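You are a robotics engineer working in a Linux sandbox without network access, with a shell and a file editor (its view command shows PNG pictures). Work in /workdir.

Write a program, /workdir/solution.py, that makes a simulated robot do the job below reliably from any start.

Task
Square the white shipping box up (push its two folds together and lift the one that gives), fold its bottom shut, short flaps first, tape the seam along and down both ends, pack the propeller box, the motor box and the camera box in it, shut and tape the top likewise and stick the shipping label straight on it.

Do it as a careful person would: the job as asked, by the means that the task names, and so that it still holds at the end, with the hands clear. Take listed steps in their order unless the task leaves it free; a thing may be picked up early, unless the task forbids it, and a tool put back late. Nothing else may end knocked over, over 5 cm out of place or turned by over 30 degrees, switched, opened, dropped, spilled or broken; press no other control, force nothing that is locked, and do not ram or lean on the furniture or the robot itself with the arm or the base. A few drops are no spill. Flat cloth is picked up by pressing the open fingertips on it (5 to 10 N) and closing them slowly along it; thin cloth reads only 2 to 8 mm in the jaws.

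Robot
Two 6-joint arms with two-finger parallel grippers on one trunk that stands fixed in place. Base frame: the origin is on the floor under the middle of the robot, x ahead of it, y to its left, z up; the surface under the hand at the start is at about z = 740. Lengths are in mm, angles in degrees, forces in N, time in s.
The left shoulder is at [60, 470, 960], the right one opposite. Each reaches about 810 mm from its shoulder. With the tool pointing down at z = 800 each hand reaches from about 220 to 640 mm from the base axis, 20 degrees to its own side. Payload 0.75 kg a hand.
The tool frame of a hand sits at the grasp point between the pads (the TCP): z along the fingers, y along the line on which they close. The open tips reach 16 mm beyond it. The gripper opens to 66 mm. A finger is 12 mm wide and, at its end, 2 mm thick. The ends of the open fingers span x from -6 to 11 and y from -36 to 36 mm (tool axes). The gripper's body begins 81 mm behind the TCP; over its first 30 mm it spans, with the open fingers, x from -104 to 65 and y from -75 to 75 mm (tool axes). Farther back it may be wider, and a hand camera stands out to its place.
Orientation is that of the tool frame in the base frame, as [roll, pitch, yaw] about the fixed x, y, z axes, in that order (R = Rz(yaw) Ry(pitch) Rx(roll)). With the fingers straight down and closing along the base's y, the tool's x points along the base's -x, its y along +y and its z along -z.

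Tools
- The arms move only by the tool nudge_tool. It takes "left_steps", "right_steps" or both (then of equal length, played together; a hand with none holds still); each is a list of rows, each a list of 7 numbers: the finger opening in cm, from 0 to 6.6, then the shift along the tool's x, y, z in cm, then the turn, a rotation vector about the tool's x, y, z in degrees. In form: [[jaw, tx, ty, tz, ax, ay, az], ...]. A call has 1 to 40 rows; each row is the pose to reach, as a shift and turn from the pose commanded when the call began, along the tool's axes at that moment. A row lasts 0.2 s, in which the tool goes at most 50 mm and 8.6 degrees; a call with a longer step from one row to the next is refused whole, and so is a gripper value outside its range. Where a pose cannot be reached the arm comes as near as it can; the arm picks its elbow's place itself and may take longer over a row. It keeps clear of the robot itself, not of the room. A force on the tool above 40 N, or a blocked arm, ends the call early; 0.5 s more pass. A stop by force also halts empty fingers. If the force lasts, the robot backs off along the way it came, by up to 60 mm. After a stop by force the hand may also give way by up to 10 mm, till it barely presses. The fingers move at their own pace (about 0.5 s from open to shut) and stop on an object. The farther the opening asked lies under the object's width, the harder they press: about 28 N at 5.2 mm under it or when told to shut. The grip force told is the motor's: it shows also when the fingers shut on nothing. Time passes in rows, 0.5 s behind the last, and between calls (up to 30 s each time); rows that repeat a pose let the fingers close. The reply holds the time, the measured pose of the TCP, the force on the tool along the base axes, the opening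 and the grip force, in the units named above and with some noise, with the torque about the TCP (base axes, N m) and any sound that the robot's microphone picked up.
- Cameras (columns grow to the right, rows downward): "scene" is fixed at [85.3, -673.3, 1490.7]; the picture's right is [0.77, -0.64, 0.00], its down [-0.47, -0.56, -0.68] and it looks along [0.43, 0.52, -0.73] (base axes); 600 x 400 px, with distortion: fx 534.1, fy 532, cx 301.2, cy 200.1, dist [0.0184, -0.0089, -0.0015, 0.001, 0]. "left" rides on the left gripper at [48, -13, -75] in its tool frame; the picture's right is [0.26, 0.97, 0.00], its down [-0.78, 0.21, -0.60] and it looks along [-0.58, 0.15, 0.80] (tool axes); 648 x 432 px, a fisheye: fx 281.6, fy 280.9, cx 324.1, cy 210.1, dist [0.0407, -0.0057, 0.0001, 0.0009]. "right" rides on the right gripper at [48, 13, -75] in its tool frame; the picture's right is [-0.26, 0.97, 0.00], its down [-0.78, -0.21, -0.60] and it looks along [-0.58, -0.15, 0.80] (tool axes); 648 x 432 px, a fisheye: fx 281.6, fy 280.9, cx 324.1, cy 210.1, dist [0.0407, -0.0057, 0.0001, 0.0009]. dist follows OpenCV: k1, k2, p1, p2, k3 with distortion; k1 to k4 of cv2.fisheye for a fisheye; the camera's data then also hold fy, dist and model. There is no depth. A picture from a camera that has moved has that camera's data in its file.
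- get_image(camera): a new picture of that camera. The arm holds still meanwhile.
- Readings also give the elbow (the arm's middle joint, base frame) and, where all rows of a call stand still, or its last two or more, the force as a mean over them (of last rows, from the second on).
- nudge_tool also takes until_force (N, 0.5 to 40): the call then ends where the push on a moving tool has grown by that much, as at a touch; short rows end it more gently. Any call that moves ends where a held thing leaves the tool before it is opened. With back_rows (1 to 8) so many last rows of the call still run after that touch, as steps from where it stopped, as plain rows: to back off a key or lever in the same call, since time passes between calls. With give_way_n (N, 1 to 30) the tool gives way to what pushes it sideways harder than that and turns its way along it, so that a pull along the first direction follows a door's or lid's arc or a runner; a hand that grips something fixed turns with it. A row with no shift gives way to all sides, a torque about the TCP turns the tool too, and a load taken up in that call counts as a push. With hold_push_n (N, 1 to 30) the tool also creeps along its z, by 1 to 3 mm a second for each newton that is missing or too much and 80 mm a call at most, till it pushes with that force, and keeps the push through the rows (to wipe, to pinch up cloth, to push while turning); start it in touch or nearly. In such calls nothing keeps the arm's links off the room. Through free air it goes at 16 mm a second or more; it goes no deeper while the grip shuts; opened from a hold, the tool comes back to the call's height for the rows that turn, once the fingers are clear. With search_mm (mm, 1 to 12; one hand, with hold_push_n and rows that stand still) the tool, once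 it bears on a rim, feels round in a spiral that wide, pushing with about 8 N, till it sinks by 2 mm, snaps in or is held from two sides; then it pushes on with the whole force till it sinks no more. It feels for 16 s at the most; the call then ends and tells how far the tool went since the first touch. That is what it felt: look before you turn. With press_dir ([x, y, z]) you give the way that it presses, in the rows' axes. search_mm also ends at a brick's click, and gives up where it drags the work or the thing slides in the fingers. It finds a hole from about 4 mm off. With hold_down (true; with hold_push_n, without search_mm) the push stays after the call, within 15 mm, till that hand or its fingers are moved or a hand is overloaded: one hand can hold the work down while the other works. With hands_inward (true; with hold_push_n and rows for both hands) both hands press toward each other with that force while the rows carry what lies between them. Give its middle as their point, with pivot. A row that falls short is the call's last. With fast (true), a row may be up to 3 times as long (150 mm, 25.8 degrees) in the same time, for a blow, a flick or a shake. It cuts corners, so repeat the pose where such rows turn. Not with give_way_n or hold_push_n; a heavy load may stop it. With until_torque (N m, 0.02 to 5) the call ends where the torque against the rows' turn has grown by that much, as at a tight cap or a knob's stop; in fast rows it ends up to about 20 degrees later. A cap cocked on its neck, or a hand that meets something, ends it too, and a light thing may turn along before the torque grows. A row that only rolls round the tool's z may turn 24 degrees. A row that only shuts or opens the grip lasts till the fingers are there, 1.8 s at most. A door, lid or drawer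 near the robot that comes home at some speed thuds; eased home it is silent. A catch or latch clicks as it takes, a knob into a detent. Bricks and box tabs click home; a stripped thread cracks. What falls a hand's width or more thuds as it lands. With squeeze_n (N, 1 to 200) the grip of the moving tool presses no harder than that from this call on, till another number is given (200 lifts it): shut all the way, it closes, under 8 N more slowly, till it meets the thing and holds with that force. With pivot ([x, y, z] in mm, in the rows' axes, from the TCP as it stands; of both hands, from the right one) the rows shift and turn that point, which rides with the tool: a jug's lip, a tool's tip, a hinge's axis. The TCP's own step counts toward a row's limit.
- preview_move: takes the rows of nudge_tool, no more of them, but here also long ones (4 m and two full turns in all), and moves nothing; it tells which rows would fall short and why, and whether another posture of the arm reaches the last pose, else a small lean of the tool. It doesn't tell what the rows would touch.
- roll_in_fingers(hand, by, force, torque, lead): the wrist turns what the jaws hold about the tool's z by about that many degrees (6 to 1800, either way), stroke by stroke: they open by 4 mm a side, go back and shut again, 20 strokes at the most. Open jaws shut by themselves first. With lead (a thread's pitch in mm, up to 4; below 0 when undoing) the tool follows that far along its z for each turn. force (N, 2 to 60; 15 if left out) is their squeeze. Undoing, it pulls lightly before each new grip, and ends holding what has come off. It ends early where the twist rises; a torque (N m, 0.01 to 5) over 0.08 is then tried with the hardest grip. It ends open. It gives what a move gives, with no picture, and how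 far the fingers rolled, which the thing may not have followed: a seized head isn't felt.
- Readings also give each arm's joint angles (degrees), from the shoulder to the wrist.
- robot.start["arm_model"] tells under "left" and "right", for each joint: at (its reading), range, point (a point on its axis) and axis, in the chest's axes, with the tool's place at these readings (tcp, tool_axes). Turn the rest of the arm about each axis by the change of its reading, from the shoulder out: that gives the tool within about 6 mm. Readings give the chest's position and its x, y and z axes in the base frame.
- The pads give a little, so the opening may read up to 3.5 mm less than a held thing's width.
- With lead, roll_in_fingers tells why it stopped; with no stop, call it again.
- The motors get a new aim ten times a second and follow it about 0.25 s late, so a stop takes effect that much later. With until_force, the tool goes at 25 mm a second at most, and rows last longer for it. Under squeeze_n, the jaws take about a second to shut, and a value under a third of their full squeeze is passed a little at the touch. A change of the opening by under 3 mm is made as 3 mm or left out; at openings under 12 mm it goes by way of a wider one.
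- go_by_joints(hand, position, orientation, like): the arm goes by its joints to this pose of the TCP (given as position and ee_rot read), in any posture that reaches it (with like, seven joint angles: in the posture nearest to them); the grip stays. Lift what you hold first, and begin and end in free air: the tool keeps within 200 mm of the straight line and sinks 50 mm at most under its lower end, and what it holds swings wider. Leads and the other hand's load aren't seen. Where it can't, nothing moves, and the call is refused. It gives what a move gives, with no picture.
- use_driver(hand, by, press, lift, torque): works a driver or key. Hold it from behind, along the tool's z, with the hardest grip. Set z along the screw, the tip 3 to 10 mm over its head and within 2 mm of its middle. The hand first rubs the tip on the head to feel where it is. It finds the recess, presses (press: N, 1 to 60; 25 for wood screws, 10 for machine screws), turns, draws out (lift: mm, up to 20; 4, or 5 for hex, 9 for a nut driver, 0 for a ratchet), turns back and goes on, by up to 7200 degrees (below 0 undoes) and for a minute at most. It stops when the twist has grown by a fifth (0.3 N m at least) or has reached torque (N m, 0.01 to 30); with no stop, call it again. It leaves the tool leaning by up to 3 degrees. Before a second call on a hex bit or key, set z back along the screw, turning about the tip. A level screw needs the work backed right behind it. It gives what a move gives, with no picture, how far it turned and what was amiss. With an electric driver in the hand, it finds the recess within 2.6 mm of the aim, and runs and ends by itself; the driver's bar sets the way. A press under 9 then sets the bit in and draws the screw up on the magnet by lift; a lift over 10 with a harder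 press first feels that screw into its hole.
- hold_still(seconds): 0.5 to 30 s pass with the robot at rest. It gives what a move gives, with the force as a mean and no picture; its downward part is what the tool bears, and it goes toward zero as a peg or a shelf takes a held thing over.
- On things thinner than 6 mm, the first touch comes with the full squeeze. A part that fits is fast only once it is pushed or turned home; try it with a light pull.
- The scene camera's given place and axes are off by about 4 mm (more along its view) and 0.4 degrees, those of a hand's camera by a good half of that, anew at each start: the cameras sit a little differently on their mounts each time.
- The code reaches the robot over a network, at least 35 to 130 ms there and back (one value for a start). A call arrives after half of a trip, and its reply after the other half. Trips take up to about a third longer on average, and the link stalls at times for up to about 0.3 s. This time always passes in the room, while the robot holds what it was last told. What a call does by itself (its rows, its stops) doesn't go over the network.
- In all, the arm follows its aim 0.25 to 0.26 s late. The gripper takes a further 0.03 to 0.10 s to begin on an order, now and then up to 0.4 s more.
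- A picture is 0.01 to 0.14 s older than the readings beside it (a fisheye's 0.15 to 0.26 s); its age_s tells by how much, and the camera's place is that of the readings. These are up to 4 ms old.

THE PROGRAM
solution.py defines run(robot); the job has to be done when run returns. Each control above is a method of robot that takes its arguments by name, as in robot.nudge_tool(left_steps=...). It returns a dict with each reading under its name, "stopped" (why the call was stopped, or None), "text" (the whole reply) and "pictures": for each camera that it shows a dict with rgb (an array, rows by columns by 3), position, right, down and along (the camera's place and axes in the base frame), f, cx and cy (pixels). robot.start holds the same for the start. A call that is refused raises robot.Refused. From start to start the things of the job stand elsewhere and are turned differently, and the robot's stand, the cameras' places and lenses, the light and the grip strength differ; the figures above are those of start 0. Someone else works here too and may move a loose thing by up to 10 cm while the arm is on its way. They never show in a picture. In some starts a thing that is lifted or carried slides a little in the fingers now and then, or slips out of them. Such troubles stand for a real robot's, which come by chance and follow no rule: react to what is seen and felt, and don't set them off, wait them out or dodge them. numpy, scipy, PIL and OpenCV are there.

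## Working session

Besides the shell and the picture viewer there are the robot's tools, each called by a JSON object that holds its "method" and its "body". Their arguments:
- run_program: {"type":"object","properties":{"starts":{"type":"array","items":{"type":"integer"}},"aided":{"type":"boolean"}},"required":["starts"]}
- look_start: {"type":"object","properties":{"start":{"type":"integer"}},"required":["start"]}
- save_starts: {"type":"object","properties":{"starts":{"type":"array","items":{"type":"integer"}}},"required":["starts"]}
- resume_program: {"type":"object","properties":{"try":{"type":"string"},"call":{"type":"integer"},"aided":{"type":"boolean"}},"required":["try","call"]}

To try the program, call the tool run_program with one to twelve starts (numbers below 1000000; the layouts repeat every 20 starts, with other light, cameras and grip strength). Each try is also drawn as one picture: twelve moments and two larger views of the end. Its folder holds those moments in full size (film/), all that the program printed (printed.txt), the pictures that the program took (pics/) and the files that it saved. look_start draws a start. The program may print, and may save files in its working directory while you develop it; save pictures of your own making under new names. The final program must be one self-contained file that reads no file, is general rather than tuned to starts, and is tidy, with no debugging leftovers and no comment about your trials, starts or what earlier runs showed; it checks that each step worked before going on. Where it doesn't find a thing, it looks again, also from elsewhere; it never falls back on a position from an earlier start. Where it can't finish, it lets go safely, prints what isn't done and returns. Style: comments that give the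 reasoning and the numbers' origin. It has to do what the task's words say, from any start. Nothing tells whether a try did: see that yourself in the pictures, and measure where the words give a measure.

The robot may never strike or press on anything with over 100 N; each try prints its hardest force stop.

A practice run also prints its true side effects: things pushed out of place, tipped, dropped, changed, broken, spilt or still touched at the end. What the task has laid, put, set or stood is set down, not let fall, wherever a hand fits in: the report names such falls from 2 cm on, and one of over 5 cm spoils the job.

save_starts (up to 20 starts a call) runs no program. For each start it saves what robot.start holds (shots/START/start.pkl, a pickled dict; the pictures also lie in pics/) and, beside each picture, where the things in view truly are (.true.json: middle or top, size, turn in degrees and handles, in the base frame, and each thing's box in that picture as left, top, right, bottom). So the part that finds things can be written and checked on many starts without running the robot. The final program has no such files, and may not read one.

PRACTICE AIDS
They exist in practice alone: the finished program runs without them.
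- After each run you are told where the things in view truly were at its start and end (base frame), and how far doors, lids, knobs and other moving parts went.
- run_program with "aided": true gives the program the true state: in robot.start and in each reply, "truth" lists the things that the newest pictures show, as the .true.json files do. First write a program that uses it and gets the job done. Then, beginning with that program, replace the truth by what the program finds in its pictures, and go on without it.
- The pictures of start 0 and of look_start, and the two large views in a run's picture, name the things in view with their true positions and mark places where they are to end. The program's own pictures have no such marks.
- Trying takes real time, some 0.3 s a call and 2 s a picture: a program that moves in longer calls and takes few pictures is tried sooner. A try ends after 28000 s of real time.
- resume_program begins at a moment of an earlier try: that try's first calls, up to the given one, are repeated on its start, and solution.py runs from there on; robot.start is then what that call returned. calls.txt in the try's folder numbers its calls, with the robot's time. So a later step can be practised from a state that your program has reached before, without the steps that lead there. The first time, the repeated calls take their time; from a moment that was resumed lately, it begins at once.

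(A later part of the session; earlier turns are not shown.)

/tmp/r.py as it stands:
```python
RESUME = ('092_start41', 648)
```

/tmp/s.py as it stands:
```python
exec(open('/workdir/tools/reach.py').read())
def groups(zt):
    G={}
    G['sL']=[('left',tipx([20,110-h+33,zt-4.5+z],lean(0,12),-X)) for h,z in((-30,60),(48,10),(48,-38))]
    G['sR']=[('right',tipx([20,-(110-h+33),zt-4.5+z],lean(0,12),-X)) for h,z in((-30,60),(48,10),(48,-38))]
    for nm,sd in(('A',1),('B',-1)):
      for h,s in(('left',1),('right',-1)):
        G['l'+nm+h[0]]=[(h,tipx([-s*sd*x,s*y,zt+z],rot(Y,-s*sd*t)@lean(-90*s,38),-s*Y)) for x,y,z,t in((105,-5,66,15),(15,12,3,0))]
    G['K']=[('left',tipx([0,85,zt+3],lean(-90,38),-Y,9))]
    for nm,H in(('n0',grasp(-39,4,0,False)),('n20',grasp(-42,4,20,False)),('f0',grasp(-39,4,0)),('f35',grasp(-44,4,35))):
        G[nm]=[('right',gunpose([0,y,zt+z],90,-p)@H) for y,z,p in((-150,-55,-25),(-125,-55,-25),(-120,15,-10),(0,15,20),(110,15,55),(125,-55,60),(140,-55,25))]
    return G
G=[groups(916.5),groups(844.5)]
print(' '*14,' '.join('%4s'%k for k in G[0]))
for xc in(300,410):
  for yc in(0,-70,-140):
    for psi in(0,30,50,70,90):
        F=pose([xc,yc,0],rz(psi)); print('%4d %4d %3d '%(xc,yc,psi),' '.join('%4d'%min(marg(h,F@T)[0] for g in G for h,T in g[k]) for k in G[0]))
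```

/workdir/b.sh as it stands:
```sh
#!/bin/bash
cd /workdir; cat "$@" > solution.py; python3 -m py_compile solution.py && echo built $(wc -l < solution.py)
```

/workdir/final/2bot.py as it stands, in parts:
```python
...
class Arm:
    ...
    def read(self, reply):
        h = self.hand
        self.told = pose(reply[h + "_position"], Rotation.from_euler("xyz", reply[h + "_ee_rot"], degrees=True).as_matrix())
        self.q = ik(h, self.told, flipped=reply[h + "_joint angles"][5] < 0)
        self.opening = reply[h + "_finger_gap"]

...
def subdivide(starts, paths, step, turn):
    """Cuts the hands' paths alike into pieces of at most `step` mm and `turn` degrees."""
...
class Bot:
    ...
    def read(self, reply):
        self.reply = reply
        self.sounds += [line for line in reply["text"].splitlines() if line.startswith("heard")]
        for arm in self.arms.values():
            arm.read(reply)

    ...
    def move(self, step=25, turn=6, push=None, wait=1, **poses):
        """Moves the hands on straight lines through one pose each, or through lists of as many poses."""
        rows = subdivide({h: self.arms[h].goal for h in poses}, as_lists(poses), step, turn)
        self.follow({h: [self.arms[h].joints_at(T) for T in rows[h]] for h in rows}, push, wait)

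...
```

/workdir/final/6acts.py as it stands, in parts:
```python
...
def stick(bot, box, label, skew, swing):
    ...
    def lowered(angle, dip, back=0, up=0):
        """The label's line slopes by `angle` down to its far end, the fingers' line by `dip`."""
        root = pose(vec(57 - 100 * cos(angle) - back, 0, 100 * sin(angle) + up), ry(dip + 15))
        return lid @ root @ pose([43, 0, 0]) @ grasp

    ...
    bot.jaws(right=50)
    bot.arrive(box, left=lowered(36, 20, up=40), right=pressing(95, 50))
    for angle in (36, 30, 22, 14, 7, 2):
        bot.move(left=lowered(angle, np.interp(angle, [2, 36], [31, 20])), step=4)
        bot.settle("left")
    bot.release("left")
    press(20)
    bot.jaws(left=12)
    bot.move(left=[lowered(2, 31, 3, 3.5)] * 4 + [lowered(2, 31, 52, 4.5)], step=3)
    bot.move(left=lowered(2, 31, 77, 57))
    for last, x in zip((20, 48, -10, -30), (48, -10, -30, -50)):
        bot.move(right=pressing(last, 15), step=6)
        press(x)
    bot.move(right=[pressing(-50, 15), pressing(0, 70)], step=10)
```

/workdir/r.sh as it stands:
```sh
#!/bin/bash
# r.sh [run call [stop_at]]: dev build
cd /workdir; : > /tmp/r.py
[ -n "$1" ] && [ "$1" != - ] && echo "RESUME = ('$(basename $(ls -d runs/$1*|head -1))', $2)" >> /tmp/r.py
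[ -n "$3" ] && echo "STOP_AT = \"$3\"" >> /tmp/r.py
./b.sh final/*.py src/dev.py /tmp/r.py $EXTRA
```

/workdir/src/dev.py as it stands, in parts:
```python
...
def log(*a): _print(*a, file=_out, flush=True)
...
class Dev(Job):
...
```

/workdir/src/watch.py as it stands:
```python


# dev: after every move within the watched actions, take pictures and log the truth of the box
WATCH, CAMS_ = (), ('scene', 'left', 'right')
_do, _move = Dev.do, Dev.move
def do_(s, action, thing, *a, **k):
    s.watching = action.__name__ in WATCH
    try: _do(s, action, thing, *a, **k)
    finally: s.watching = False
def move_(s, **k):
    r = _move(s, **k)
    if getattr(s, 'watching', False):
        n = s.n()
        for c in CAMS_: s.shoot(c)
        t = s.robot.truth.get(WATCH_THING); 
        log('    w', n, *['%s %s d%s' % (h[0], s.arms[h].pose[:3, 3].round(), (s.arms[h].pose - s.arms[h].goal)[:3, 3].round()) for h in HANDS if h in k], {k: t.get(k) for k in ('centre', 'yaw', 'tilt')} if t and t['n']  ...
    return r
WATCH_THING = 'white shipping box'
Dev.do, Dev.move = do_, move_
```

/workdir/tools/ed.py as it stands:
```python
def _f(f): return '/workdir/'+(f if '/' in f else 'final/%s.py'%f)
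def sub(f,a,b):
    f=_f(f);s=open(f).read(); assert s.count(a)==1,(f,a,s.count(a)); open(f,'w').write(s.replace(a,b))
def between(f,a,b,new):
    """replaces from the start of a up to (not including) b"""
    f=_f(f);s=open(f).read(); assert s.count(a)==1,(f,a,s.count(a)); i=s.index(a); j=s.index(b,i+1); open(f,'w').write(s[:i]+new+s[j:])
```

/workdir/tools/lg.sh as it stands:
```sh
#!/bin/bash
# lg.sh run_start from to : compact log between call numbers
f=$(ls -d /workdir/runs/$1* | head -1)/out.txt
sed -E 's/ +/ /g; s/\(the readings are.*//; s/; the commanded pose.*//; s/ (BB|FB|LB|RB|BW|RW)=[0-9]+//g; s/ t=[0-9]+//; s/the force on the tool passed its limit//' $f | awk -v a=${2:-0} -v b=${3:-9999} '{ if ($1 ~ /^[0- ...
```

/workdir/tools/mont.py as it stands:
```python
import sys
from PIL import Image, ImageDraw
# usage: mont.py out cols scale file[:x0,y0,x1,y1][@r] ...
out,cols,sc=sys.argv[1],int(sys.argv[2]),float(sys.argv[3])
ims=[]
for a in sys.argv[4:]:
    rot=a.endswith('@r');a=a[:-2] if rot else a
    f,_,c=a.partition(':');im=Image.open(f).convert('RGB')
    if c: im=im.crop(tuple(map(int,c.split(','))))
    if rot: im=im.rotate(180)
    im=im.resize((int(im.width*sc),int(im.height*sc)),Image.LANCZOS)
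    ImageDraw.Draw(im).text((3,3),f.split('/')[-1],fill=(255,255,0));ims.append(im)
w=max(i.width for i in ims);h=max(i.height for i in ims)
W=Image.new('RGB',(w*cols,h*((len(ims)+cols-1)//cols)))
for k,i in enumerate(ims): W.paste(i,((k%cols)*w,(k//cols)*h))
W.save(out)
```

{"method": "resume_program", "body": {"try": "092_start41", "call": 648, "aided": true}}

```text
start 41: the program ran to its end; ended at 1273 s after 149 calls; force stops 3, the hardest at 42 N; side effects: parcel label is still touched; parcel right is still touched; parcel back top is still touched; picture: runs/094_start41/film.png
truly, at the start (base frame, mm): white shipping box middle [346.0, -149.0, 742.0], turned -60.0 degrees; propeller box middle [339.0, 127.0, 755.0], turned -83.0 degrees; white shipping box inside top [307.0, -171.0, 818.0], turned -60.0 degrees; motor box middle [257.0, 23.0, 760.0], turned 11.0 degrees; camera box middle [233.0, 169.0, 757.0], turned -111.0 degrees; shipping label middle [504.0, 105.0, 815.0], turned -96.0 degrees; white shipping box back wall middle [420.0, -280.0, 751.0], turned to 178.0 degrees (shut 90.0, open 0.0); white shipping box back top flap middle [497.0, -236.0, 751.0], turned to 0.0 degrees (shut 90.0, open 0.0); white shipping box back bottom flap middle [343.0, -324.0, 751.0], turned to 0.0 degrees (shut 90.0, open 0.0); label feeder middle [530.0, 102.0, 777.0], turned -96.0 degrees; white shipping box left top flap middle [403.0, -77.0, 748.0], turned to 0.0 degrees (shut 90.0, open 0.0); blue tape gun middle [388.0, -489.0, 769.0], turned 13.0 degrees; white shipping box left wall middle [329.0, -119.0, 748.0], turned to 2.0 degrees (shut 90.0, open 0.0); white shipping box front top flap middle [424.0, -106.0, 742.0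], turned to 0.0 degrees (shut 90.0, open 0.0); white shipping box front bottom flap middle [269.0, -193.0, 742.0], turned to 0.0 degrees (shut 90.0, open 0.0); leaflet middle [733.0, -315.0, 873.0], turned -90.0 degrees
truly, at the end (base frame, mm): white shipping box middle [282.0, -114.0, 815.0], turned 154.0 degrees; shipping label middle [348.0, -5.0, 870.0], turned -108.0 degrees; white shipping box right top flap middle [259.0, -17.0, 879.0], turned to 89.8 degrees (shut 90.0, open 0.0); white shipping box back top flap middle [339.0, -13.0, 866.0], turned to 90.0 degrees (shut 90.0, open 0.0); white shipping box back wall middle [345.0, 26.0, 817.0], turned to 91.6 degrees (shut 90.0, open 0.0); white shipping box left top flap middle [387.0, -80.0, 845.0], turned to 89.8 degrees (shut 90.0, open 0.0); white shipping box right wall middle [215.0, 4.0, 842.0], turned to 88.4 degrees (shut 90.0, open 0.0); white shipping box front top flap middle [309.0, -85.0, 865.0], turned to 90.1 degrees (shut 90.0, open 0.0); white shipping box back bottom flap middle [318.0, -3.0, 767.0], turned to 89.8 degrees (shut 90.0, open 0.0); white shipping box left wall middle [412.0, -91.0, 790.0], turned to 88.4 degrees (shut 90.0, open 0.0); label feeder middle [530.0, 102.0, 777.0], turned -96.0 degrees; leaflet middle [733.0, -315.0, 873.0], turned -90.0 degrees; green clip-in battery middle [330.0, 447.0, 754.0], turned -90.0 degrees
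truly, parts that move: white shipping box back wall turns from 90 (shut) to 0 (open) degrees: 178 at the start, 49.3 to 178 on the way, 91.6 at the end; white shipping box back top flap turns from 90 (shut) to 0 (open) degrees: 0 at the start, -63.8 to 90.3 on the way, 90 at the end; white shipping box back bottom flap turns from 90 (shut) to 0 (open) degrees: 0 at the start, -0.9 to 90.4 on the way, 89.8 at the end; white shipping box left top flap turns from 90 (shut) to 0 (open) degrees: 0 at the start, -0.2 to 152 on the way, 89.8 at the end; white shipping box left wall turns from 90 (shut) to 0 (open) degrees: 2 at the start, 2 to 130.7 on the way, 88.4 at the end; white shipping box front top flap turns from 90 (shut) to 0 (open) degrees: 0 at the start, -65.5 to 90.3 on the way, 90.1 at the end; white shipping box front bottom flap turns from 90 (shut) to 0 (open) degrees: 0 at the start, 0 to 90.4 on the way, 90 at the end; white shipping box left bottom flap turns from 90 (shut) to 0 (open) degrees: 0 at the start, -0.3 to 155.4 on the way, 89.7 at the end
```

```bash
cd /workdir; tools/lg.sh 094 670 900; ls runs/094*/pics/*.png | sed 's/.*\///' | tr '\n' ' '
```

```text
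 680 hold label [503.9 88.9 927.2] -17.5 met 0.51 | off [-13.1 -15.1 5.2] yaw -95.0 tilt 32 moved [-6.7 -0.2 -0.6] [-6. -9.5 -0.7]
 680 stick shippi room 21 (-30,)
 681 hold label [502.9 89.4 927.5] -15.9 met 0.52 | off [-14.1 -14.6 5.5] yaw -95.0 tilt 32 moved [-8.3 -0.7 0.8] [-6.5 -8.1 -1. ]
 w 688 l [381. -28. 913.] d[-0. 1. 1.] {'centre': [432.0, -54.0, 879.0], 'yaw': -107.0, 'tilt': 38}
 w 693 l [377. -25. 902.] d[ 0. 1. -2.] {'centre': [431.0, -52.0, 873.0], 'yaw': -107.0, 'tilt': 30}
 w 698 l [371. -23. 890.] d[-1. 1. -1.] {'centre': [426.0, -51.0, 868.0], 'yaw': -107.0, 'tilt': 22}
 w 707 l [367. -22. 880.] d[-0. 0. 1.] {'centre': [424.0, -51.0, 863.0], 'yaw': -108.0, 'tilt': 15}
 w 712 l [366. -21. 870.] d[ 0. -0. 3.] {'centre': [423.0, -51.0, 857.0], 'yaw': -108.0, 'tilt': 5}
 w 721 l [367. -22. 866.] d[ 1. -1. 8.] {'centre': [424.0, -52.0, 855.0], 'yaw': -108.0, 'tilt': 3}
 w 730 r [424. -73. 879.] d[ 0. 1. -0.] {'centre': [422.0, -51.0, 851.0], 'yaw': -108.0, 'tilt': 0}
 w 734 r [423. -74. 862.] d[-0. -0. -1.] {'centre': [422.0, -51.0, 851.0], 'yaw': -108.0, 'tilt': 0}
 w 738 l [326. 9. 858.] d[ 7. 7. -4.] {'centre': [382.0, -20.0, 848.0], 'yaw': -107.0, 'tilt': 0}
 w 742 l [301. 26. 884.] d[ 4. 12. -31.] {'centre': [356.0, -2.0, 864.0], 'yaw': -107.0, 'tilt': 10}
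 w 746 r [424. -74. 879.] d[ 0. -0. 0.] {'centre': [349.0, -7.0, 869.0], 'yaw': -108.0, 'tilt': 13}
 w 750 r [449. -87. 880.] d[ 0. -1. 0.] {'centre': [349.0, -7.0, 869.0], 'yaw': -108.0, 'tilt': 13}
 w 754 r [448. -89. 857.] d[-1. -2. -6.] {'centre': [349.0, -7.0, 869.0], 'yaw': -108.0, 'tilt': 13}
 w 758 r [449. -86. 879.] d[ 0. -0. -0.] {'centre': [349.0, -7.0, 869.0], 'yaw': -108.0, 'tilt': 13}
 w 762 r [397. -60. 879.] d[1. 0. 0.] {'centre': [348.0, -7.0, 869.0], 'yaw': -108.0, 'tilt': 13}
 w 766 r [397. -60. 868.] d[0. 0. 5.] {'centre': [349.0, -6.0, 869.0], 'yaw': -107.0, 'tilt': 13}
 w 770 r [397. -61. 879.] d[ 0. -1. -0.] {'centre': [348.0, -6.0, 870.0], 'yaw': -108.0, 'tilt': 13}
 w 774 r [379. -52. 879.] d[ 0. -0. 0.] {'centre': [348.0, -6.0, 870.0], 'yaw': -108.0, 'tilt': 13}
 w 778 r [379. -50. 873.] d[ 1. 2. 10.] {'centre': [348.0, -5.0, 869.0], 'yaw': -107.0, 'tilt': 13}
 w 782 r [379. -52. 879.] d[ 0. 0. -0.] {'centre': [348.0, -6.0, 870.0], 'yaw': -108.0, 'tilt': 13}
 w 786 r [361. -44. 879.] d[ 0. -1. -0.] {'centre': [348.0, -6.0, 870.0], 'yaw': -108.0, 'tilt': 13}
 w 790 r [361. -42. 877.] d[ 1. 1. 14.] {'centre': [348.0, -4.0, 869.0], 'yaw': -107.0, 'tilt': 13}
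 w 794 r [405. -66. 934.] d[-0. -1. -0.] {'centre': [348.0, -5.0, 870.0], 'yaw': -108.0, 'tilt': 13}
END 797 cpu=5
706_right.png 710_left.png 711_right.png 712_scene.png 724_scene.png 725_left.png 726_right.png 730_left.png 731_scene.png 738_left.png 739_left.png 743_left.png 744_right.png 745_scene.png 747_scene.png 748_left.png 749_right.png 752_scene.png 753_left.png 754_right.png 757_scene.png 758_left.png 759_right.png 766_scene.png 767_left.png 768_right.png 771_scene.png 772_left.png 773_right.png 780_scene.png 781_left.png 782_right.png 789_scene.png 790_left.png 791_right.png 793_scene.png 794_left.png 795_right.png 797_scene.png 798_left.png 799_right.png 801_scene.png 802_left.png 803_right.png 805_scene.png 806_left.png 807_right.png 809_scene.png 810_left.png 811_right.png 813_scene.png 814_left.png 815_right.png 817_scene.png 818_left.png 819_right.png 821_scene.png 822_left.png 823_right.png 825_scene.png 826_left.png 827_right.png 829_scene.png 830_left.png 831_right.png 833_scene.png 834_left.png 835_right.png 837_scene.png 838_left.png 839_right.png 841_scene.png 842_left.png 843_right.png 845_scene.png 846_left.png 847_right.png 849_scene.png 850_left.png 851_right.png 853_scene.png 854_left.png 855_right.png 
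```

```bash
cd /workdir/runs/094*/pics; python3 ../../../tools/mont.py /workdir/v/m.png 3 1.1 772_left.png:150,0,600,300 781_left.png:150,0,600,300 794_left.png:150,0,600,300 798_left.png:150,0,600,300 802_left.png:150,0,600,300 795_right.png:100,0,550,300
```

```text
(no output)
```

View /workdir/v/m.png

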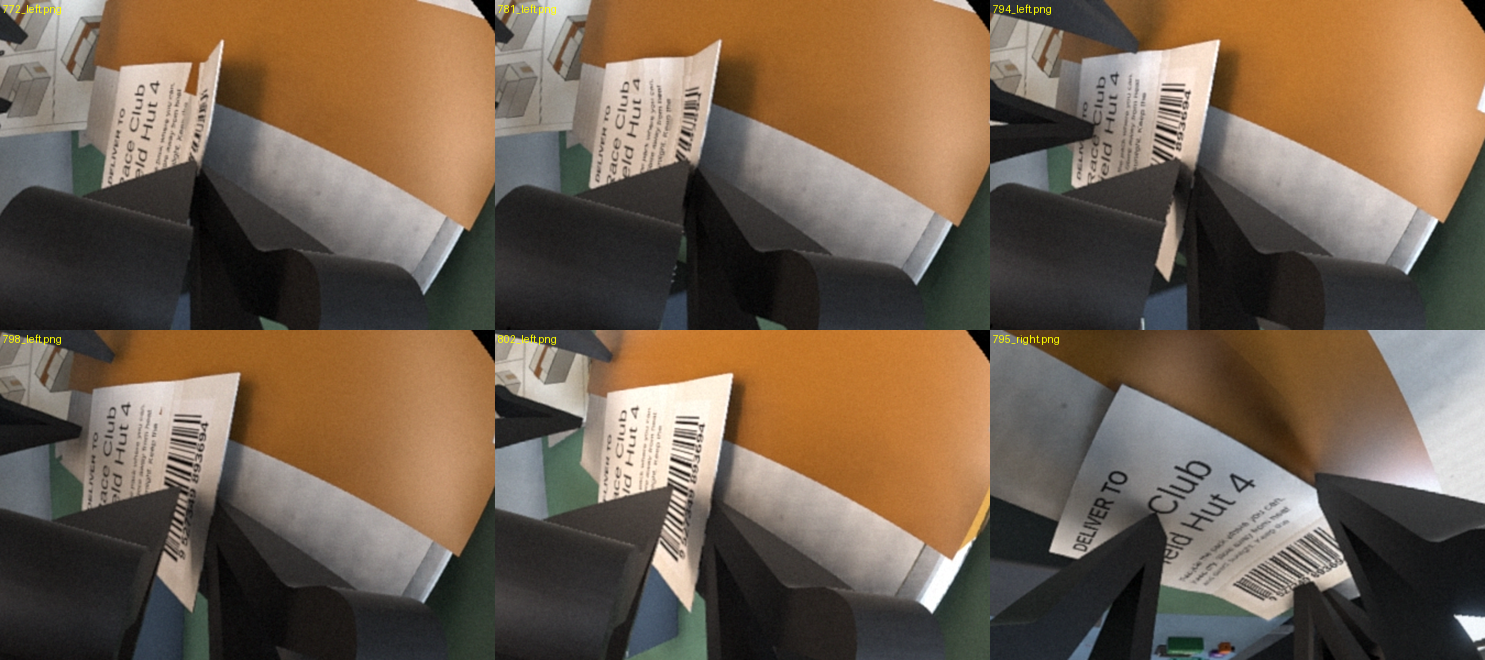

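```bash
cd /workdir; sed -n '1,125p' final/5things.py; grep -n "def label_grasp" -A6 final/6acts.py; sed -n '/^class Rehearsal/,/^class Mover/p' final/3plan.py
```

```text
# ---------------------------------------------------------------------------------------------------------------
# The things of the job. Their sizes were measured in the pictures.


def cuboid(size, centre=(0, 0, 0)):
    return np.array(list(itertools.product((-0.5, 0.5), repeat=3))) * size + centre


class Thing:
    """A rigid thing, on the table (`where` holds x, y and its turn) or in a hand (`slip` is how it has slid there).

    `shapes` are its coloured solids, `own_blocks` the room that it takes, `levels` the heights and colours by which it is
    sought, within `region` and `turns`.
    """

    mass, middle, tip, width, shaded = 0.05, np.zeros(3), np.zeros(3), 0.0, False

    def __init__(self, name):
        self.name, self.holder, self.in_hand, self.met, self.packed = name, None, None, 0.0, False
        # Jaws fix a thing along their own y; it slides across that and turns about it.
        self.where, self.slip = Unknown([60, 60, 30]), Unknown([6, 1.5, 6, 2, 8, 2])

    @property
    def unknowns(self):
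        return [self.slip if self.holder else self.where]

    def frame(self):
        if self.holder:
            return self.holder.pose @ nudged(self.slip.value) @ self.in_hand
        x, y, turn = self.where.value[:3]
        return pose([x, y, self.height], rz(turn))

    def frames(self):
        return [self.frame()] * len(self.shapes)

    def solids(self):
        return [(apply(T, corners), colour) for T, (corners, colour) in zip(self.frames(), self.shapes)]

    def blocks(self):
        return [(self.frame() @ T, half) for T, half in self.own_blocks]

    def own_balls(self):
        return fill(self.own_blocks)

    def ascent(self, grasp):
        """The poses through which it is lifted, relative to where it lies."""
        return [pose(height * Z) for height in (8, 40, 75)]

    def at(self, *where):
        """A copy that stands elsewhere, for planning."""
        twin = copy.copy(self)
        twin.holder, twin.where = None, Unknown(self.where.spread, [*where, *self.where.value[len(where):]])
        return twin

    def become(self, twin):
        self.where.expect(twin.where.value)

    def taken_by(self, arm, in_hand):
        self.holder, self.in_hand, arm.held = arm, in_hand, self
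        self.slip.expect(0)

    def set_free(self):
        T = self.frame()
        self.where.expect([*T[:2, 3], heading(T[:, 0])])
        self.holder.held = self.holder = None


class Ware(Thing):
    """One of the three small boxes.

    Its slot: x, y and turn in the shipping box, the roll that keeps the hand off the near flap, and how far from its
    middle it is held. The hand fits in only with its rail along the box, so the wares lie crosswise; and they keep to
    the middle, where the short flaps do not reach when they are creased.
    """

    region, turns = ((160, 700), (-250, 450)), np.arange(-90, 90, 5)

    def __init__(self, name, size, colour, slot):
        super().__init__(name)
        self.slot = slot
        self.size, self.width, self.height = vec(*size), size[1], TABLE + size[2] / 2
        self.shapes, self.own_blocks = [(cuboid(size), colour)], [block([0, 0, 0], size)]
        self.levels = [(TABLE + size[2] - 8, colour)]


class Gun(Thing):
    """The tape gun as it lies: x from the handle to the head, z across the roll. Its tip is the roller's axis."""

    mass, middle, tip, width = 0.45, vec(22, -3, 0), vec(137.5, -52, 0), 21.0
    height, levels = TABLE + 29, [(TABLE + 50, ORANGE), (TABLE + 40, BLUE)]
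    region, turns = ((250, 680), (-750, -300)), np.arange(-45, 61, 4)
    roll, hub = (np.array([rz(a) @ [r, 0, z] for a in range(0, 360, 10) for z in zs]) + [35, 7, 0] for r, zs in ((54, (-24, 24)), (35.6, (26.2, 26.3))))
    handle = np.vstack([cuboid(size, [-89, -17, 0]) for size in ([127, 21, 26], [123, 11, 36])])
    own_blocks = [block([35, 7, 0], [108, 56, 56], rz(a)) for a in (0, 60, 120)] + [
        block([-89, -17, 0], [127, 22, 36]), block([113, -35, 0], [85, 28, 56], rz(-35)), block([-25, 0, -26], [50, 50, 6])]

    @property
    def shapes(self):
        """A hand that has its camera on the side of the head sees the hub, whose outline is the clearest."""
        return [(self.hub, BLUE)] if self.holder and self.in_hand[0, 0] > 0 else [(self.roll, ORANGE), (self.handle, BLUE)]

    def ascent(self, grasp):
        """A weak grip lets the head sag unless it hangs by 40 degrees or more. That is harmless in the plain grasp, but
        for taping the gun is raised by its handle while the head still rests on the table."""
        if grasp[0, 0] < 0:
            return super().ascent(grasp)
        head = vec(149, 0, -28)
        stages = (3, 0, 0), (16, 0, 0), (29, 0, 0), (42, 0, 2), (46, -10, 12), (52, -50, 40)
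        return [pose(head + [x, 0, z], ry(angle)) @ pose(-head) for angle, x, z in stages]


class Label(Thing):
    """The label on its feeder: x points from its free end, which overhangs by 24 mm, to the end that sticks."""

    mass, height, levels = 0.0, TABLE + 75, [(TABLE + 75, WHITE)]
    region, turns = ((330, 750), (-80, 360)), np.arange(-60, 61, 4)
    shapes, own_blocks = [(cuboid([114, 76, 0.2]), WHITE)], [block([0, 0, 0], [114, 76, 4])]


class Feeder(Thing):
    """It is placed by the label on it."""

421:def label_grasp(skew, bend):
422-    """The fingertips are 14 mm in from the free end. They point `skew` off the label's length and `bend` down against it."""
423-    R = ry(bend) @ rz(skew) @ axes_zx(X, -Y)
424-    return pose(vec(-43, -0.3 * skew, 0) - R @ [3.5, 0, 16], R)
425-
426-
427-def peel(bot, label, skew):
class Rehearsal:
    """Takes the same orders as the real bot but moves nothing: it finds the least room (mm) that an action would have."""

    def __init__(self, arms, space, need):
        self.arms, self.space, self.need, self.room = arms, space, need, np.inf
        self.jaw, self.load = {h: OPEN for h in HANDS}, {h: None for h in HANDS}
        self.at, self.q, self.balls, self.swept = {}, {}, {}, []

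    def limit(self, room):
        self.room = min(self.room, room)
        if self.room <= self.need:
            raise Cramped

    def travel(self, **poses):
        for h, T in poses.items():
            arm = self.arms[h]
            q = arm.joints_at(T)
            stretch = REACH - np.linalg.norm(T[:3, 3] - HAND * T[:3, 2] - SHOULDER[h])
            # A degree of a joint's range counts as 3 mm; the elbow's lower end is taken care of by the stretch.
            # A nearly straight wrist is to be avoided, but it still works.
            self.limit(min(stretch, 3 * (Q_MAX - q).min(), 3 * np.delete(q - Q_MIN, [2, 4]).min(), np.interp(q[4], [0, 8, 108], [-7, 0, 300])))
            balls = true_balls(arm, q, self.jaw[h], self.load[h])
            body = balls[:LINK_BALLS + len(HAND_BALLS)]
            # The balls stand out beyond the parts by some 5 mm, and fingers and load may well touch the table.
            self.limit(5 + min(self.space.gap(balls), body_gap(arm, q, self.jaw[h], balls), (body[:, 2] - body[:, 3]).min() - TABLE + 10))
            self.at[h], self.q[h], self.balls[h] = T, q, balls
            self.swept.append(balls)
        if len(self.balls) == 2:
            self.limit(10 + apart(*self.balls.values()))

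    def arrive(self, thing, **poses):
        self.travel(**poses)

    def pose(self, hand):
        return self.at[hand]

    def move(self, step=None, turn=None, push=None, wait=None, **poses):
        paths = as_lists(poses)
        if self.at.keys() >= paths.keys():
            paths = subdivide(self.at, paths, 50, 25)
        count = len(next(iter(paths.values())))
        for k in range(count):
            now, before = {h: path[k] for h, path in paths.items()}, dict(self.q)
            if k == count - 1 or any(h not in self.at or max(np.array(gap(self.at[h], T)) / [25, 15]) > 1 for h, T in now.items()):
                self.travel(**now)
                # A wrist that whirls round passes its singularity or the end of its range.
                self.limit(min(90 - np.abs(self.q[h] - before.get(h, self.q[h])).max() for h in now))

    def jaws(self, **openings):
        self.jaw.update(openings)

    grip = jaws

    def hold(self, hand, thing, grasp):
        grasp = inv(thing.in_hand) if thing.holder else grasp
        self.load[hand] = moved(inv(grasp), thing.own_balls)
        return grasp

    def release(self, hand):
        self.load[hand] = None

    def sweep(self, balls):
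        """Takes in the room that the moving box needs. Flat, it passes under the robot's plate."""
        self.limit(min(self.space.gap(balls), BODY.gap(np.vstack([balls[balls[:, 2] > TABLE + 25], [500, 0, 0, 0]]))))
        self.swept.append(balls + [0, 0, 0, 8])

    def settle(self, *hands, tolerance=None):
        pass

    def listen(self):
        pass

    def heard(self, sound):
        return True


class Mover(Bot):
```

```bash
cd /workdir; tools/lg.sh 088_start40 600 900 | tail -12; cat > /tmp/y.py <<'E'
WATCH=('stick',); WATCH_THING='shipping label'; CAMS_=('left','right')
_lk = Dev.look_at_box
def lk(s):
    if s.arms['left'].jaw == 12: raise SystemExit
    return _lk(s)
Dev.look_at_box = lk
_mv = Dev.move
def mv(s, **k):
    if s.arms['left'].jaw == 12 and 'left' in k and isinstance(k['left'], list):
        rows = subdivide({'left': s.arms['left'].goal}, {'left': k['left']}, 6, 6)['left']
        for T in rows:
            _mv(s, left=T, step=3); log('      F', s.reply['left_force'], s.reply['left_finger_gap'])
        return
    return _mv(s, **k)
Dev.move = mv
E
grep STEP runs/088_start40/out.txt | tail -2
```

```text
 648 hold label [502.5 117.5 922. ] 12.8 met 0.21 | off [-3.5 0.5 -1. ] yaw -77.0 tilt 33 moved [0. 0. 0.] [0. 0. 0.]
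 648 stick shippi room 34 (-30,)
 649 hold label [501.9 116.6 922.4] 12.6 met 0.22 | off [-3.1 0.6 -1.6] yaw -78.0 tilt 33 moved [0. 0. 0.] [0. 0. 0.]
 695 look on bottom [381.4 -67.4 54.9 92.6] fl [90. 90. 91. 91.] met 0.80 | off [-2.9 -0.1 0.2] yaw 145.0 tilt 90 BT=90 FT=90 LT=91 LW=87 RT=91
 share (5, 2, 8) 18 0.00
STEP 695 put the tape gun back cpu=147
 695 pick tape g room 79 ()
 706 put tape g room 79 ()
 707 hold tape gun [ 395.1 -694.5 837.4] 21.7 met 0.52 | off [-1.9 0.5 -7.6] yaw 22.0 tilt 3 moved [ 0.2 -0.3 -4.1] [-0.3 -6.2 1.2]
 721 look tape gun [ 424.2 -529.4 769. ] 6.3 met -1.00 | off [-1.8 1.6 0. ] yaw 5.0 tilt 0
PRINT The box is packed, taped and labelled.
END 723 cpu=148
STEP 637 stick the label on t=1183 cpu=146
STEP 695 put the tape gun back t=1289 cpu=147
```

```bash
cd /workdir; EXTRA="src/watch.py /tmp/y.py" ./r.sh 088_start40 637
```

```text
built 2423
```

{"method": "resume_program", "body": {"try": "088_start40", "call": 637, "aided": true}}

```text
start 40: the program ran to its end; ended at 1302 s after 139 calls; force stops 0; side effects: none; picture: runs/095_start40/film.png
truly, at the start (base frame, mm): propeller box middle [374.0, 52.0, 755.0], turned -94.0 degrees; white shipping box inside top [400.0, -158.0, 818.0], turned -98.0 degrees; motor box middle [264.0, 161.0, 760.0], turned 46.0 degrees; camera box middle [236.0, -9.0, 757.0], turned -100.0 degrees; shipping label middle [492.0, 113.0, 815.0], turned -78.0 degrees; white shipping box back bottom flap middle [334.0, -300.0, 751.0], turned to 0.0 degrees (shut 90.0, open 0.0); white shipping box front bottom flap middle [357.0, -152.0, 742.0], turned to 0.0 degrees (shut 90.0, open 0.0); white shipping box left bottom flap middle [366.0, -117.0, 748.0], turned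 to 0.0 degrees (shut 90.0, open 0.0); white shipping box back wall middle [422.0, -313.0, 751.0], turned to 178.0 degrees (shut 90.0, open 0.0); white shipping box left wall middle [450.0, -130.0, 748.0], turned to 2.0 degrees (shut 90.0, open 0.0); white shipping box back top flap middle [510.0, -326.0, 751.0], turned to 0.0 degrees (shut 90.0, open 0.0); white shipping box front top flap middle [532.0, -178.0, 742.0], turned to 0.0 degrees (shut 90.0, open 0.0); white shipping box left top flap middle [534.0, -143.0, 748.0], turned to 0.0 degrees (shut 90.0, open 0.0); leaflet middle [680.0, -192.0, 873.0], turned -100.0 degrees; label feeder middle [518.0, 119.0, 777.0], turned -78.0 degrees; blue tape gun middle [428.0, -532.0, 769.0], turned 5.0 degrees
truly, at the end (base frame, mm): white shipping box middle [344.0, -132.0, 792.0], turned 145.0 degrees; shipping label middle [403.0, -42.0, 845.0], turned -124.0 degrees; white shipping box back top flap middle [404.0, -34.0, 843.0], turned to 90.3 degrees (shut 90.0, open 0.0); white shipping box right top flap middle [325.0, -24.0, 838.0], turned to 91.1 degrees (shut 90.0, open 0.0); white shipping box front top flap middle [366.0, -101.0, 843.0], turned to 90.2 degrees (shut 90.0, open 0.0); white shipping box right wall middle [293.0, -4.0, 792.0], turned to 87.4 degrees (shut 90.0, open 0.0); white shipping box left top flap middle [445.0, -111.0, 838.0], turned to 91.2 degrees (shut 90.0, open 0.0); white shipping box back wall middle [426.0, -3.0, 792.0], turned to 92.6 degrees (shut 90.0, open 0.0); white shipping box left wall middle [477.0, -131.0, 792.0], turned to 87.4 degrees (shut 90.0, open 0.0); label feeder middle [518.0, 119.0, 777.0], turned -78.0 degrees; leaflet middle [680.0, -192.0, 873.0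], turned -100.0 degrees; green clip-in battery middle [330.0, 447.0, 754.0], turned -90.0 degrees
truly, parts that move: white shipping box back bottom flap turns from 90 (shut) to 0 (open) degrees: 0 at the start, -1.3 to 90.3 on the way, 90 at the end; white shipping box front bottom flap turns from 90 (shut) to 0 (open) degrees: 0 at the start, 0 to 90.3 on the way, 90 at the end; white shipping box left bottom flap turns from 90 (shut) to 0 (open) degrees: 0 at the start, -0.8 to 154.1 on the way, 89.7 at the end; white shipping box back wall turns from 90 (shut) to 0 (open) degrees: 178 at the start, 49.4 to 178 on the way, 92.6 at the end; white shipping box left wall turns from 90 (shut) to 0 (open) degrees: 2 at the start, 2 to 130.6 on the way, 87.4 at the end; white shipping box back top flap turns from 90 (shut) to 0 (open) degrees: 0 at the start, -65.1 to 90.3 on the way, 90.3 at the end; white shipping box front top flap turns from 90 (shut) to 0 (open) degrees: 0 at the start, -66.4 to 90.4 on the way, 90.2 at the end; white shipping box left top flap turns from 90 (shut) to 0 (open) degrees: 0 at the start, -0.4 to 155.1 on the way, 91.2 at the end
```

```bash
cd /workdir; tools/lg.sh 095 630 900 | head -50;  ls runs/095*/pics/*.png | sed 's/.*\///' | tr '\n' ' '
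```

```text
STEP 637 stick the label on cpu=1
 637 peel label room 20 ()
 652 hold label [503.5 115.6 920.6] 11.7 met 0.19 | off [-3.5 -0.4 -1.4] yaw -77.0 tilt 33 moved [0. 0. 0.] [0. 0. 0.]
 652 stick shippi room 34 (-30,)
 653 hold label [503.5 115.6 920.8] 11.7 met 0.19 | off [-3.5 -0.4 -1.2] yaw -77.0 tilt 33 moved [0. 0. 0.] [0. 0. 0.]
 w 661 l [382. -5. 910.] d[-0. 0. -1.] {'centre': [413.0, -49.0, 882.0], 'yaw': -124.0, 'tilt': 35}
 w 664 l [377. -3. 901.] d[-1. -1. -2.] {'centre': [408.0, -47.0, 873.0], 'yaw': -124.0, 'tilt': 33}
 w 670 l [373. 2. 890.] d[-0. -0. -1.] {'centre': [407.0, -45.0, 868.0], 'yaw': -124.0, 'tilt': 25}
 w 673 l [370. 6. 875.] d[ 0. 2. -3.] {'centre': [406.0, -42.0, 861.0], 'yaw': -124.0, 'tilt': 16}
 w 678 l [369. 4. 866.] d[ 0. -1. -1.] {'centre': [405.0, -44.0, 856.0], 'yaw': -124.0, 'tilt': 2}
 w 682 l [369. 5. 863.] d[ 1. -1. 5.] {'centre': [405.0, -44.0, 854.0], 'yaw': -124.0, 'tilt': 0}
 w 690 r [419. -55. 880.] d[0. 1. 1.] {'centre': [405.0, -44.0, 853.0], 'yaw': -124.0, 'tilt': 0}
 w 693 r [419. -56. 862.] d[ 0. -0. -1.] {'centre': [405.0, -44.0, 853.0], 'yaw': -124.0, 'tilt': 0}
 w 696 l [366. 8. 857.] d[-0. 0. -4.] {'centre': [404.0, -42.0, 848.0], 'yaw': -124.0, 'tilt': 0}
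 F [7.6, -9.4, -0.5] 10.8
 w 699 l [365. 8. 857.] d[-0. 1. -4.] {'centre': [403.0, -42.0, 848.0], 'yaw': -124.0, 'tilt': 0}
 F [4.5, -7.1, 2.1] 11.2
 w 702 l [365. 9. 857.] d[-1. 1. -4.] {'centre': [403.0, -42.0, 848.0], 'yaw': -124.0, 'tilt': 0}
 F [3.5, -4.9, 1.0] 10.8
 w 705 l [365. 9. 857.] d[-1. 1. -4.] {'centre': [403.0, -42.0, 848.0], 'yaw': -124.0, 'tilt': 0}
 F [2.4, -3.4, 1.2] 11.2
 w 708 l [363. 11. 857.] d[ 2. 0. -4.] {'centre': [403.0, -42.0, 847.0], 'yaw': -124.0, 'tilt': 0}
 F [9.4, -8.6, 1.0] 10.8
 w 711 l [359. 14. 857.] d[ 2. 1. -4.] {'centre': [403.0, -42.0, 845.0], 'yaw': -124.0, 'tilt': 0}
 F [8.7, -8.6, 0.5] 10.8
 w 714 l [354. 18. 857.] d[ 2. 1. -4.] {'centre': [403.0, -42.0, 845.0], 'yaw': -124.0, 'tilt': 0}
 F [9.1, -8.7, 1.5] 10.8
 w 717 l [350. 21. 857.] d[ 2. 1. -5.] {'centre': [403.0, -42.0, 845.0], 'yaw': -124.0, 'tilt': 0}
 F [8.9, -8.8, 0.8] 10.8
 w 720 l [345. 24. 858.] d[ 2. 2. -4.] {'centre': [403.0, -42.0, 845.0], 'yaw': -124.0, 'tilt': 0}
 F [8.5, -8.7, 0.9] 10.8
 w 723 l [341. 28. 857.] d[ 2. 2. -5.] {'centre': [403.0, -42.0, 845.0], 'yaw': -124.0, 'tilt': 0}
 F [9.3, -9.2, 2.4] 10.4
 w 726 l [336. 30. 857.] d[ 2. 1. -5.] {'centre': [403.0, -42.0, 845.0], 'yaw': -124.0, 'tilt': 0}
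 F [8.8, -8.7, 0.7] 10.8
 w 729 l [331. 34. 857.] d[ 1. 2. -5.] {'centre': [403.0, -42.0, 845.0], 'yaw': -124.0, 'tilt': 0}
 F [8.6, -8.6, 0.9] 10.8
 w 732 l [327. 37. 858.] d[ 1. 1. -5.] {'centre': [403.0, -42.0, 845.0], 'yaw': -124.0, 'tilt': 0}
 F [8.2, -7.9, 1.0] 10.8
 w 735 l [303. 54. 896.] d[ -2. 4. -19.] {'centre': [403.0, -42.0, 846.0], 'yaw': -124.0, 'tilt': 0}
 w 738 r [419. -55. 879.] d[ 1. 2. -0.] {'centre': [403.0, -42.0, 846.0], 'yaw': -124.0, 'tilt': 0}
 w 741 r [441. -71. 880.] d[0. 1. 1.] {'centre': [403.0, -42.0, 846.0], 'yaw': -124.0, 'tilt': 0}
 w 744 r [442. -72. 862.] d[ 1. 0. -1.] {'centre': [403.0, -42.0, 846.0], 'yaw': -124.0, 'tilt': 0}
 w 747 r [441. -71. 879.] d[ 0. 2. -0.] {'centre': [403.0, -42.0, 846.0], 'yaw': -124.0, 'tilt': 0}
 w 750 r [394. -38. 879.] d[ 0. 1. -0.] {'centre': [403.0, -42.0, 846.0], 'yaw': -124.0, 'tilt': 0}
 w 753 r [393. -39. 862.] d[-1. 0. -1.] {'centre': [403.0, -42.0, 845.0], 'yaw': -124.0, 'tilt': 0}
 w 756 r [394. -38. 879.] d[ 0. 1. -1.] {'centre': [403.0, -42.0, 846.0], 'yaw': -124.0, 'tilt': 0}
 w 759 r [378. -27. 879.] d[ 1. 1. -1.] {'centre': [403.0, -42.0, 846.0], 'yaw': -124.0, 'tilt': 0}
 w 762 r [377. -28. 863.] d[ 0. -1. -1.] {'centre': [403.0, -42.0, 845.0], 'yaw': -124.0, 'tilt': 0}
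 w 765 r [377. -26. 879.] d[ 0. 2. -0.] {'centre': [403.0, -42.0, 845.0], 'yaw': -124.0, 'tilt': 0}
696_right.png 700_left.png 701_scene.png 711_left.png 712_left.png 717_left.png 718_right.png 719_scene.png 721_left.png 722_right.png 724_left.png 725_right.png 730_left.png 731_right.png 733_left.png 734_right.png 738_left.png 739_right.png 742_left.png 743_right.png 750_left.png 751_right.png 753_left.png 754_right.png 756_left.png 757_right.png 759_left.png 760_right.png 762_left.png 763_right.png 765_left.png 766_right.png 768_left.png 769_right.png 771_left.png 772_right.png 774_left.png 775_right.png 777_left.png 778_right.png 780_left.png 781_right.png 783_left.png 784_right.png 786_left.png 787_right.png 789_left.png 790_right.png 792_left.png 793_right.png 795_left.png 796_right.png 798_left.png 799_right.png 801_left.png 802_right.png 804_left.png 805_right.png 807_left.png 808_right.png 810_left.png 811_right.png 813_left.png 814_right.png 816_left.png 817_right.png 819_left.png 820_right.png 822_left.png 823_right.png 825_left.png 826_right.png 828_left.png 829_right.png 832_left.png 833_right.png 835_left.png 836_right.png 
```

```bash
cd /workdir/runs/095*/pics; python3 ../../../tools/mont.py /workdir/v/m.png 4 1.1 742_left.png:200,20,520,280 753_left.png:200,20,520,280 756_left.png:200,20,520,280 765_left.png:200,20,520,280 768_left.png:200,20,520,280 771_left.png:200,20,520,280 777_left.png:200,20,520,280 792_left.png:200,20,520,280
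```

```text
(no output)
```

View /workdir/v/m.png

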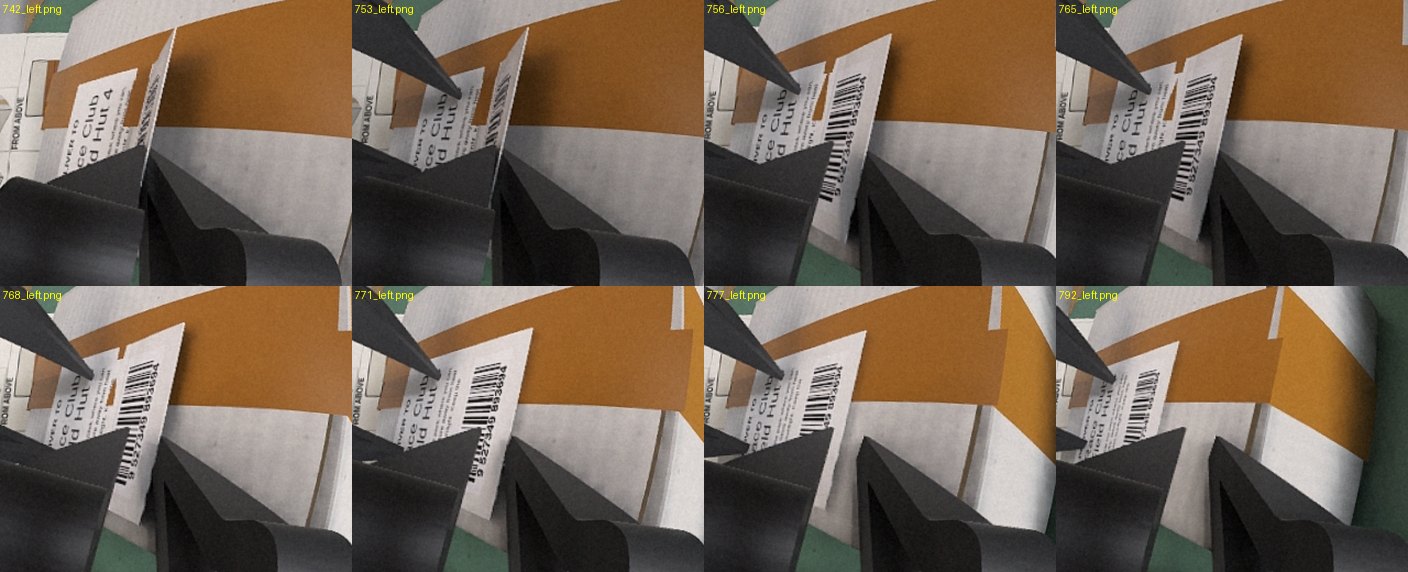

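```bash
cd /workdir; python3 - <<'E'
exec(open('/workdir/tools/ed.py').read())
sub('6acts','''    bot.move(left=[lowered(2, 31, 3, 3.5)] * 4 + [lowered(2, 31, 52, 4.5)], step=3)
    bot.move(left=lowered(2, 31, 77, 57))
''','''    bot.move(left=[lowered(2, 31, 3, 3.5)] * 4 + [lowered(2, 50, 6, 2), lowered(2, 50, 40, 2)], step=3, turn=3)
    bot.move(left=lowered(2, 40, 77, 57))
''')
E
sed -i 's/rows = subdivide({.left.: s.arms\[.left.\].goal}, {.left.: k\[.left.\]}, 6, 6)/rows = subdivide({"left": s.arms["left"].goal}, {"left": k["left"]}, 6, 5)/' /tmp/y.py
cat >> /tmp/y.py <<'E'
_mv2 = Dev.move
def mv2(s, **k):
    if s.arms['left'].jaw == 12 and 'right' in k: raise SystemExit
    return _mv2(s, **k)
Dev.move = mv2
CAMS_=('left',)
E
EXTRA="src/watch.py /tmp/y.py" ./r.sh 092_start41 648
```

```text
built 2429
```

{"method": "resume_program", "body": {"try": "092_start41", "call": 648, "aided": true}}

```text
start 41: the program ran to its end; ended at 1267 s after 105 calls; force stops 0; side effects: parcel label is still touched; picture: runs/096_start41/film.png
truly, at the start (base frame, mm): white shipping box middle [346.0, -149.0, 742.0], turned -60.0 degrees; propeller box middle [339.0, 127.0, 755.0], turned -83.0 degrees; white shipping box inside top [307.0, -171.0, 818.0], turned -60.0 degrees; motor box middle [257.0, 23.0, 760.0], turned 11.0 degrees; camera box middle [233.0, 169.0, 757.0], turned -111.0 degrees; shipping label middle [504.0, 105.0, 815.0], turned -96.0 degrees; white shipping box back wall middle [420.0, -280.0, 751.0], turned to 178.0 degrees (shut 90.0, open 0.0); white shipping box back top flap middle [497.0, -236.0, 751.0], turned to 0.0 degrees (shut 90.0, open 0.0); white shipping box back bottom flap middle [343.0,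 -324.0, 751.0], turned to 0.0 degrees (shut 90.0, open 0.0); label feeder middle [530.0, 102.0, 777.0], turned -96.0 degrees; white shipping box left top flap middle [403.0, -77.0, 748.0], turned to 0.0 degrees (shut 90.0, open 0.0); blue tape gun middle [388.0, -489.0, 769.0], turned 13.0 degrees; white shipping box left wall middle [329.0, -119.0, 748.0], turned to 2.0 degrees (shut 90.0, open 0.0); white shipping box front top flap middle [424.0, -106.0, 742.0], turned to 0.0 degrees (shut 90.0, open 0.0); white shipping box front bottom flap middle [269.0, -193.0, 742.0], turned to 0.0 degrees (shut 90.0, open 0.0); leaflet middle [733.0, -315.0, 873.0], turned -90.0 degrees
truly, at the end (base frame, mm): white shipping box middle [317.0, -87.0, 792.0], turned 160.0 degrees; shipping label middle [355.0, 16.0, 845.0], turned -110.0 degrees; white shipping box back top flap middle [353.0, 23.0, 843.0], turned to 90.2 degrees (shut 90.0, open 0.0); white shipping box left top flap middle [410.0, -41.0, 839.0], turned to 89.9 degrees (shut 90.0, open 0.0); white shipping box front top flap middle [330.0, -51.0, 843.0], turned to 90.2 degrees (shut 90.0, open 0.0); white shipping box back wall middle [366.0, 58.0, 792.0], turned to 91.5 degrees (shut 90.0, open 0.0); white shipping box right top flap middle [273.0, 12.0, 839.0], turned to 89.9 degrees (shut 90.0, open 0.0); white shipping box left wall middle [447.0, -53.0, 792.0], turned to 88.5 degrees (shut 90.0, open 0.0); white shipping box right wall middle [236.0, 24.0, 792.0], turned to 88.5 degrees (shut 90.0, open 0.0); label feeder middle [530.0, 102.0, 777.0], turned -96.0 degrees; green clip-in battery middle [330.0, 447.0, 754.0], turned -90.0 degrees; nose camera middle [232.0, 480.0, 750.0], turned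 -90.0 degrees
truly, parts that move: white shipping box back wall turns from 90 (shut) to 0 (open) degrees: 178 at the start, 91.5 to 178 on the way, 91.5 at the end; white shipping box back top flap turns from 90 (shut) to 0 (open) degrees: 0 at the start, 0 to 90.3 on the way, 90.2 at the end; white shipping box back bottom flap turns from 90 (shut) to 0 (open) degrees: 0 at the start, 0 to 0 on the way, 0 at the end; white shipping box left top flap turns from 90 (shut) to 0 (open) degrees: 0 at the start, 0 to 90 on the way, 89.9 at the end; white shipping box left wall turns from 90 (shut) to 0 (open) degrees: 2 at the start, 2 to 88.5 on the way, 88.5 at the end; white shipping box front top flap turns from 90 (shut) to 0 (open) degrees: 0 at the start, 0 to 90.2 on the way, 90.2 at the end; white shipping box front bottom flap turns from 90 (shut) to 0 (open) degrees: 0 at the start, 0 to 90 on the way, 90 at the end; white shipping box right top flap turns from 90 (shut) to 0 (open) degrees: 90 at the start, 89.9 to 90 on the way, 89.9 at the end
```

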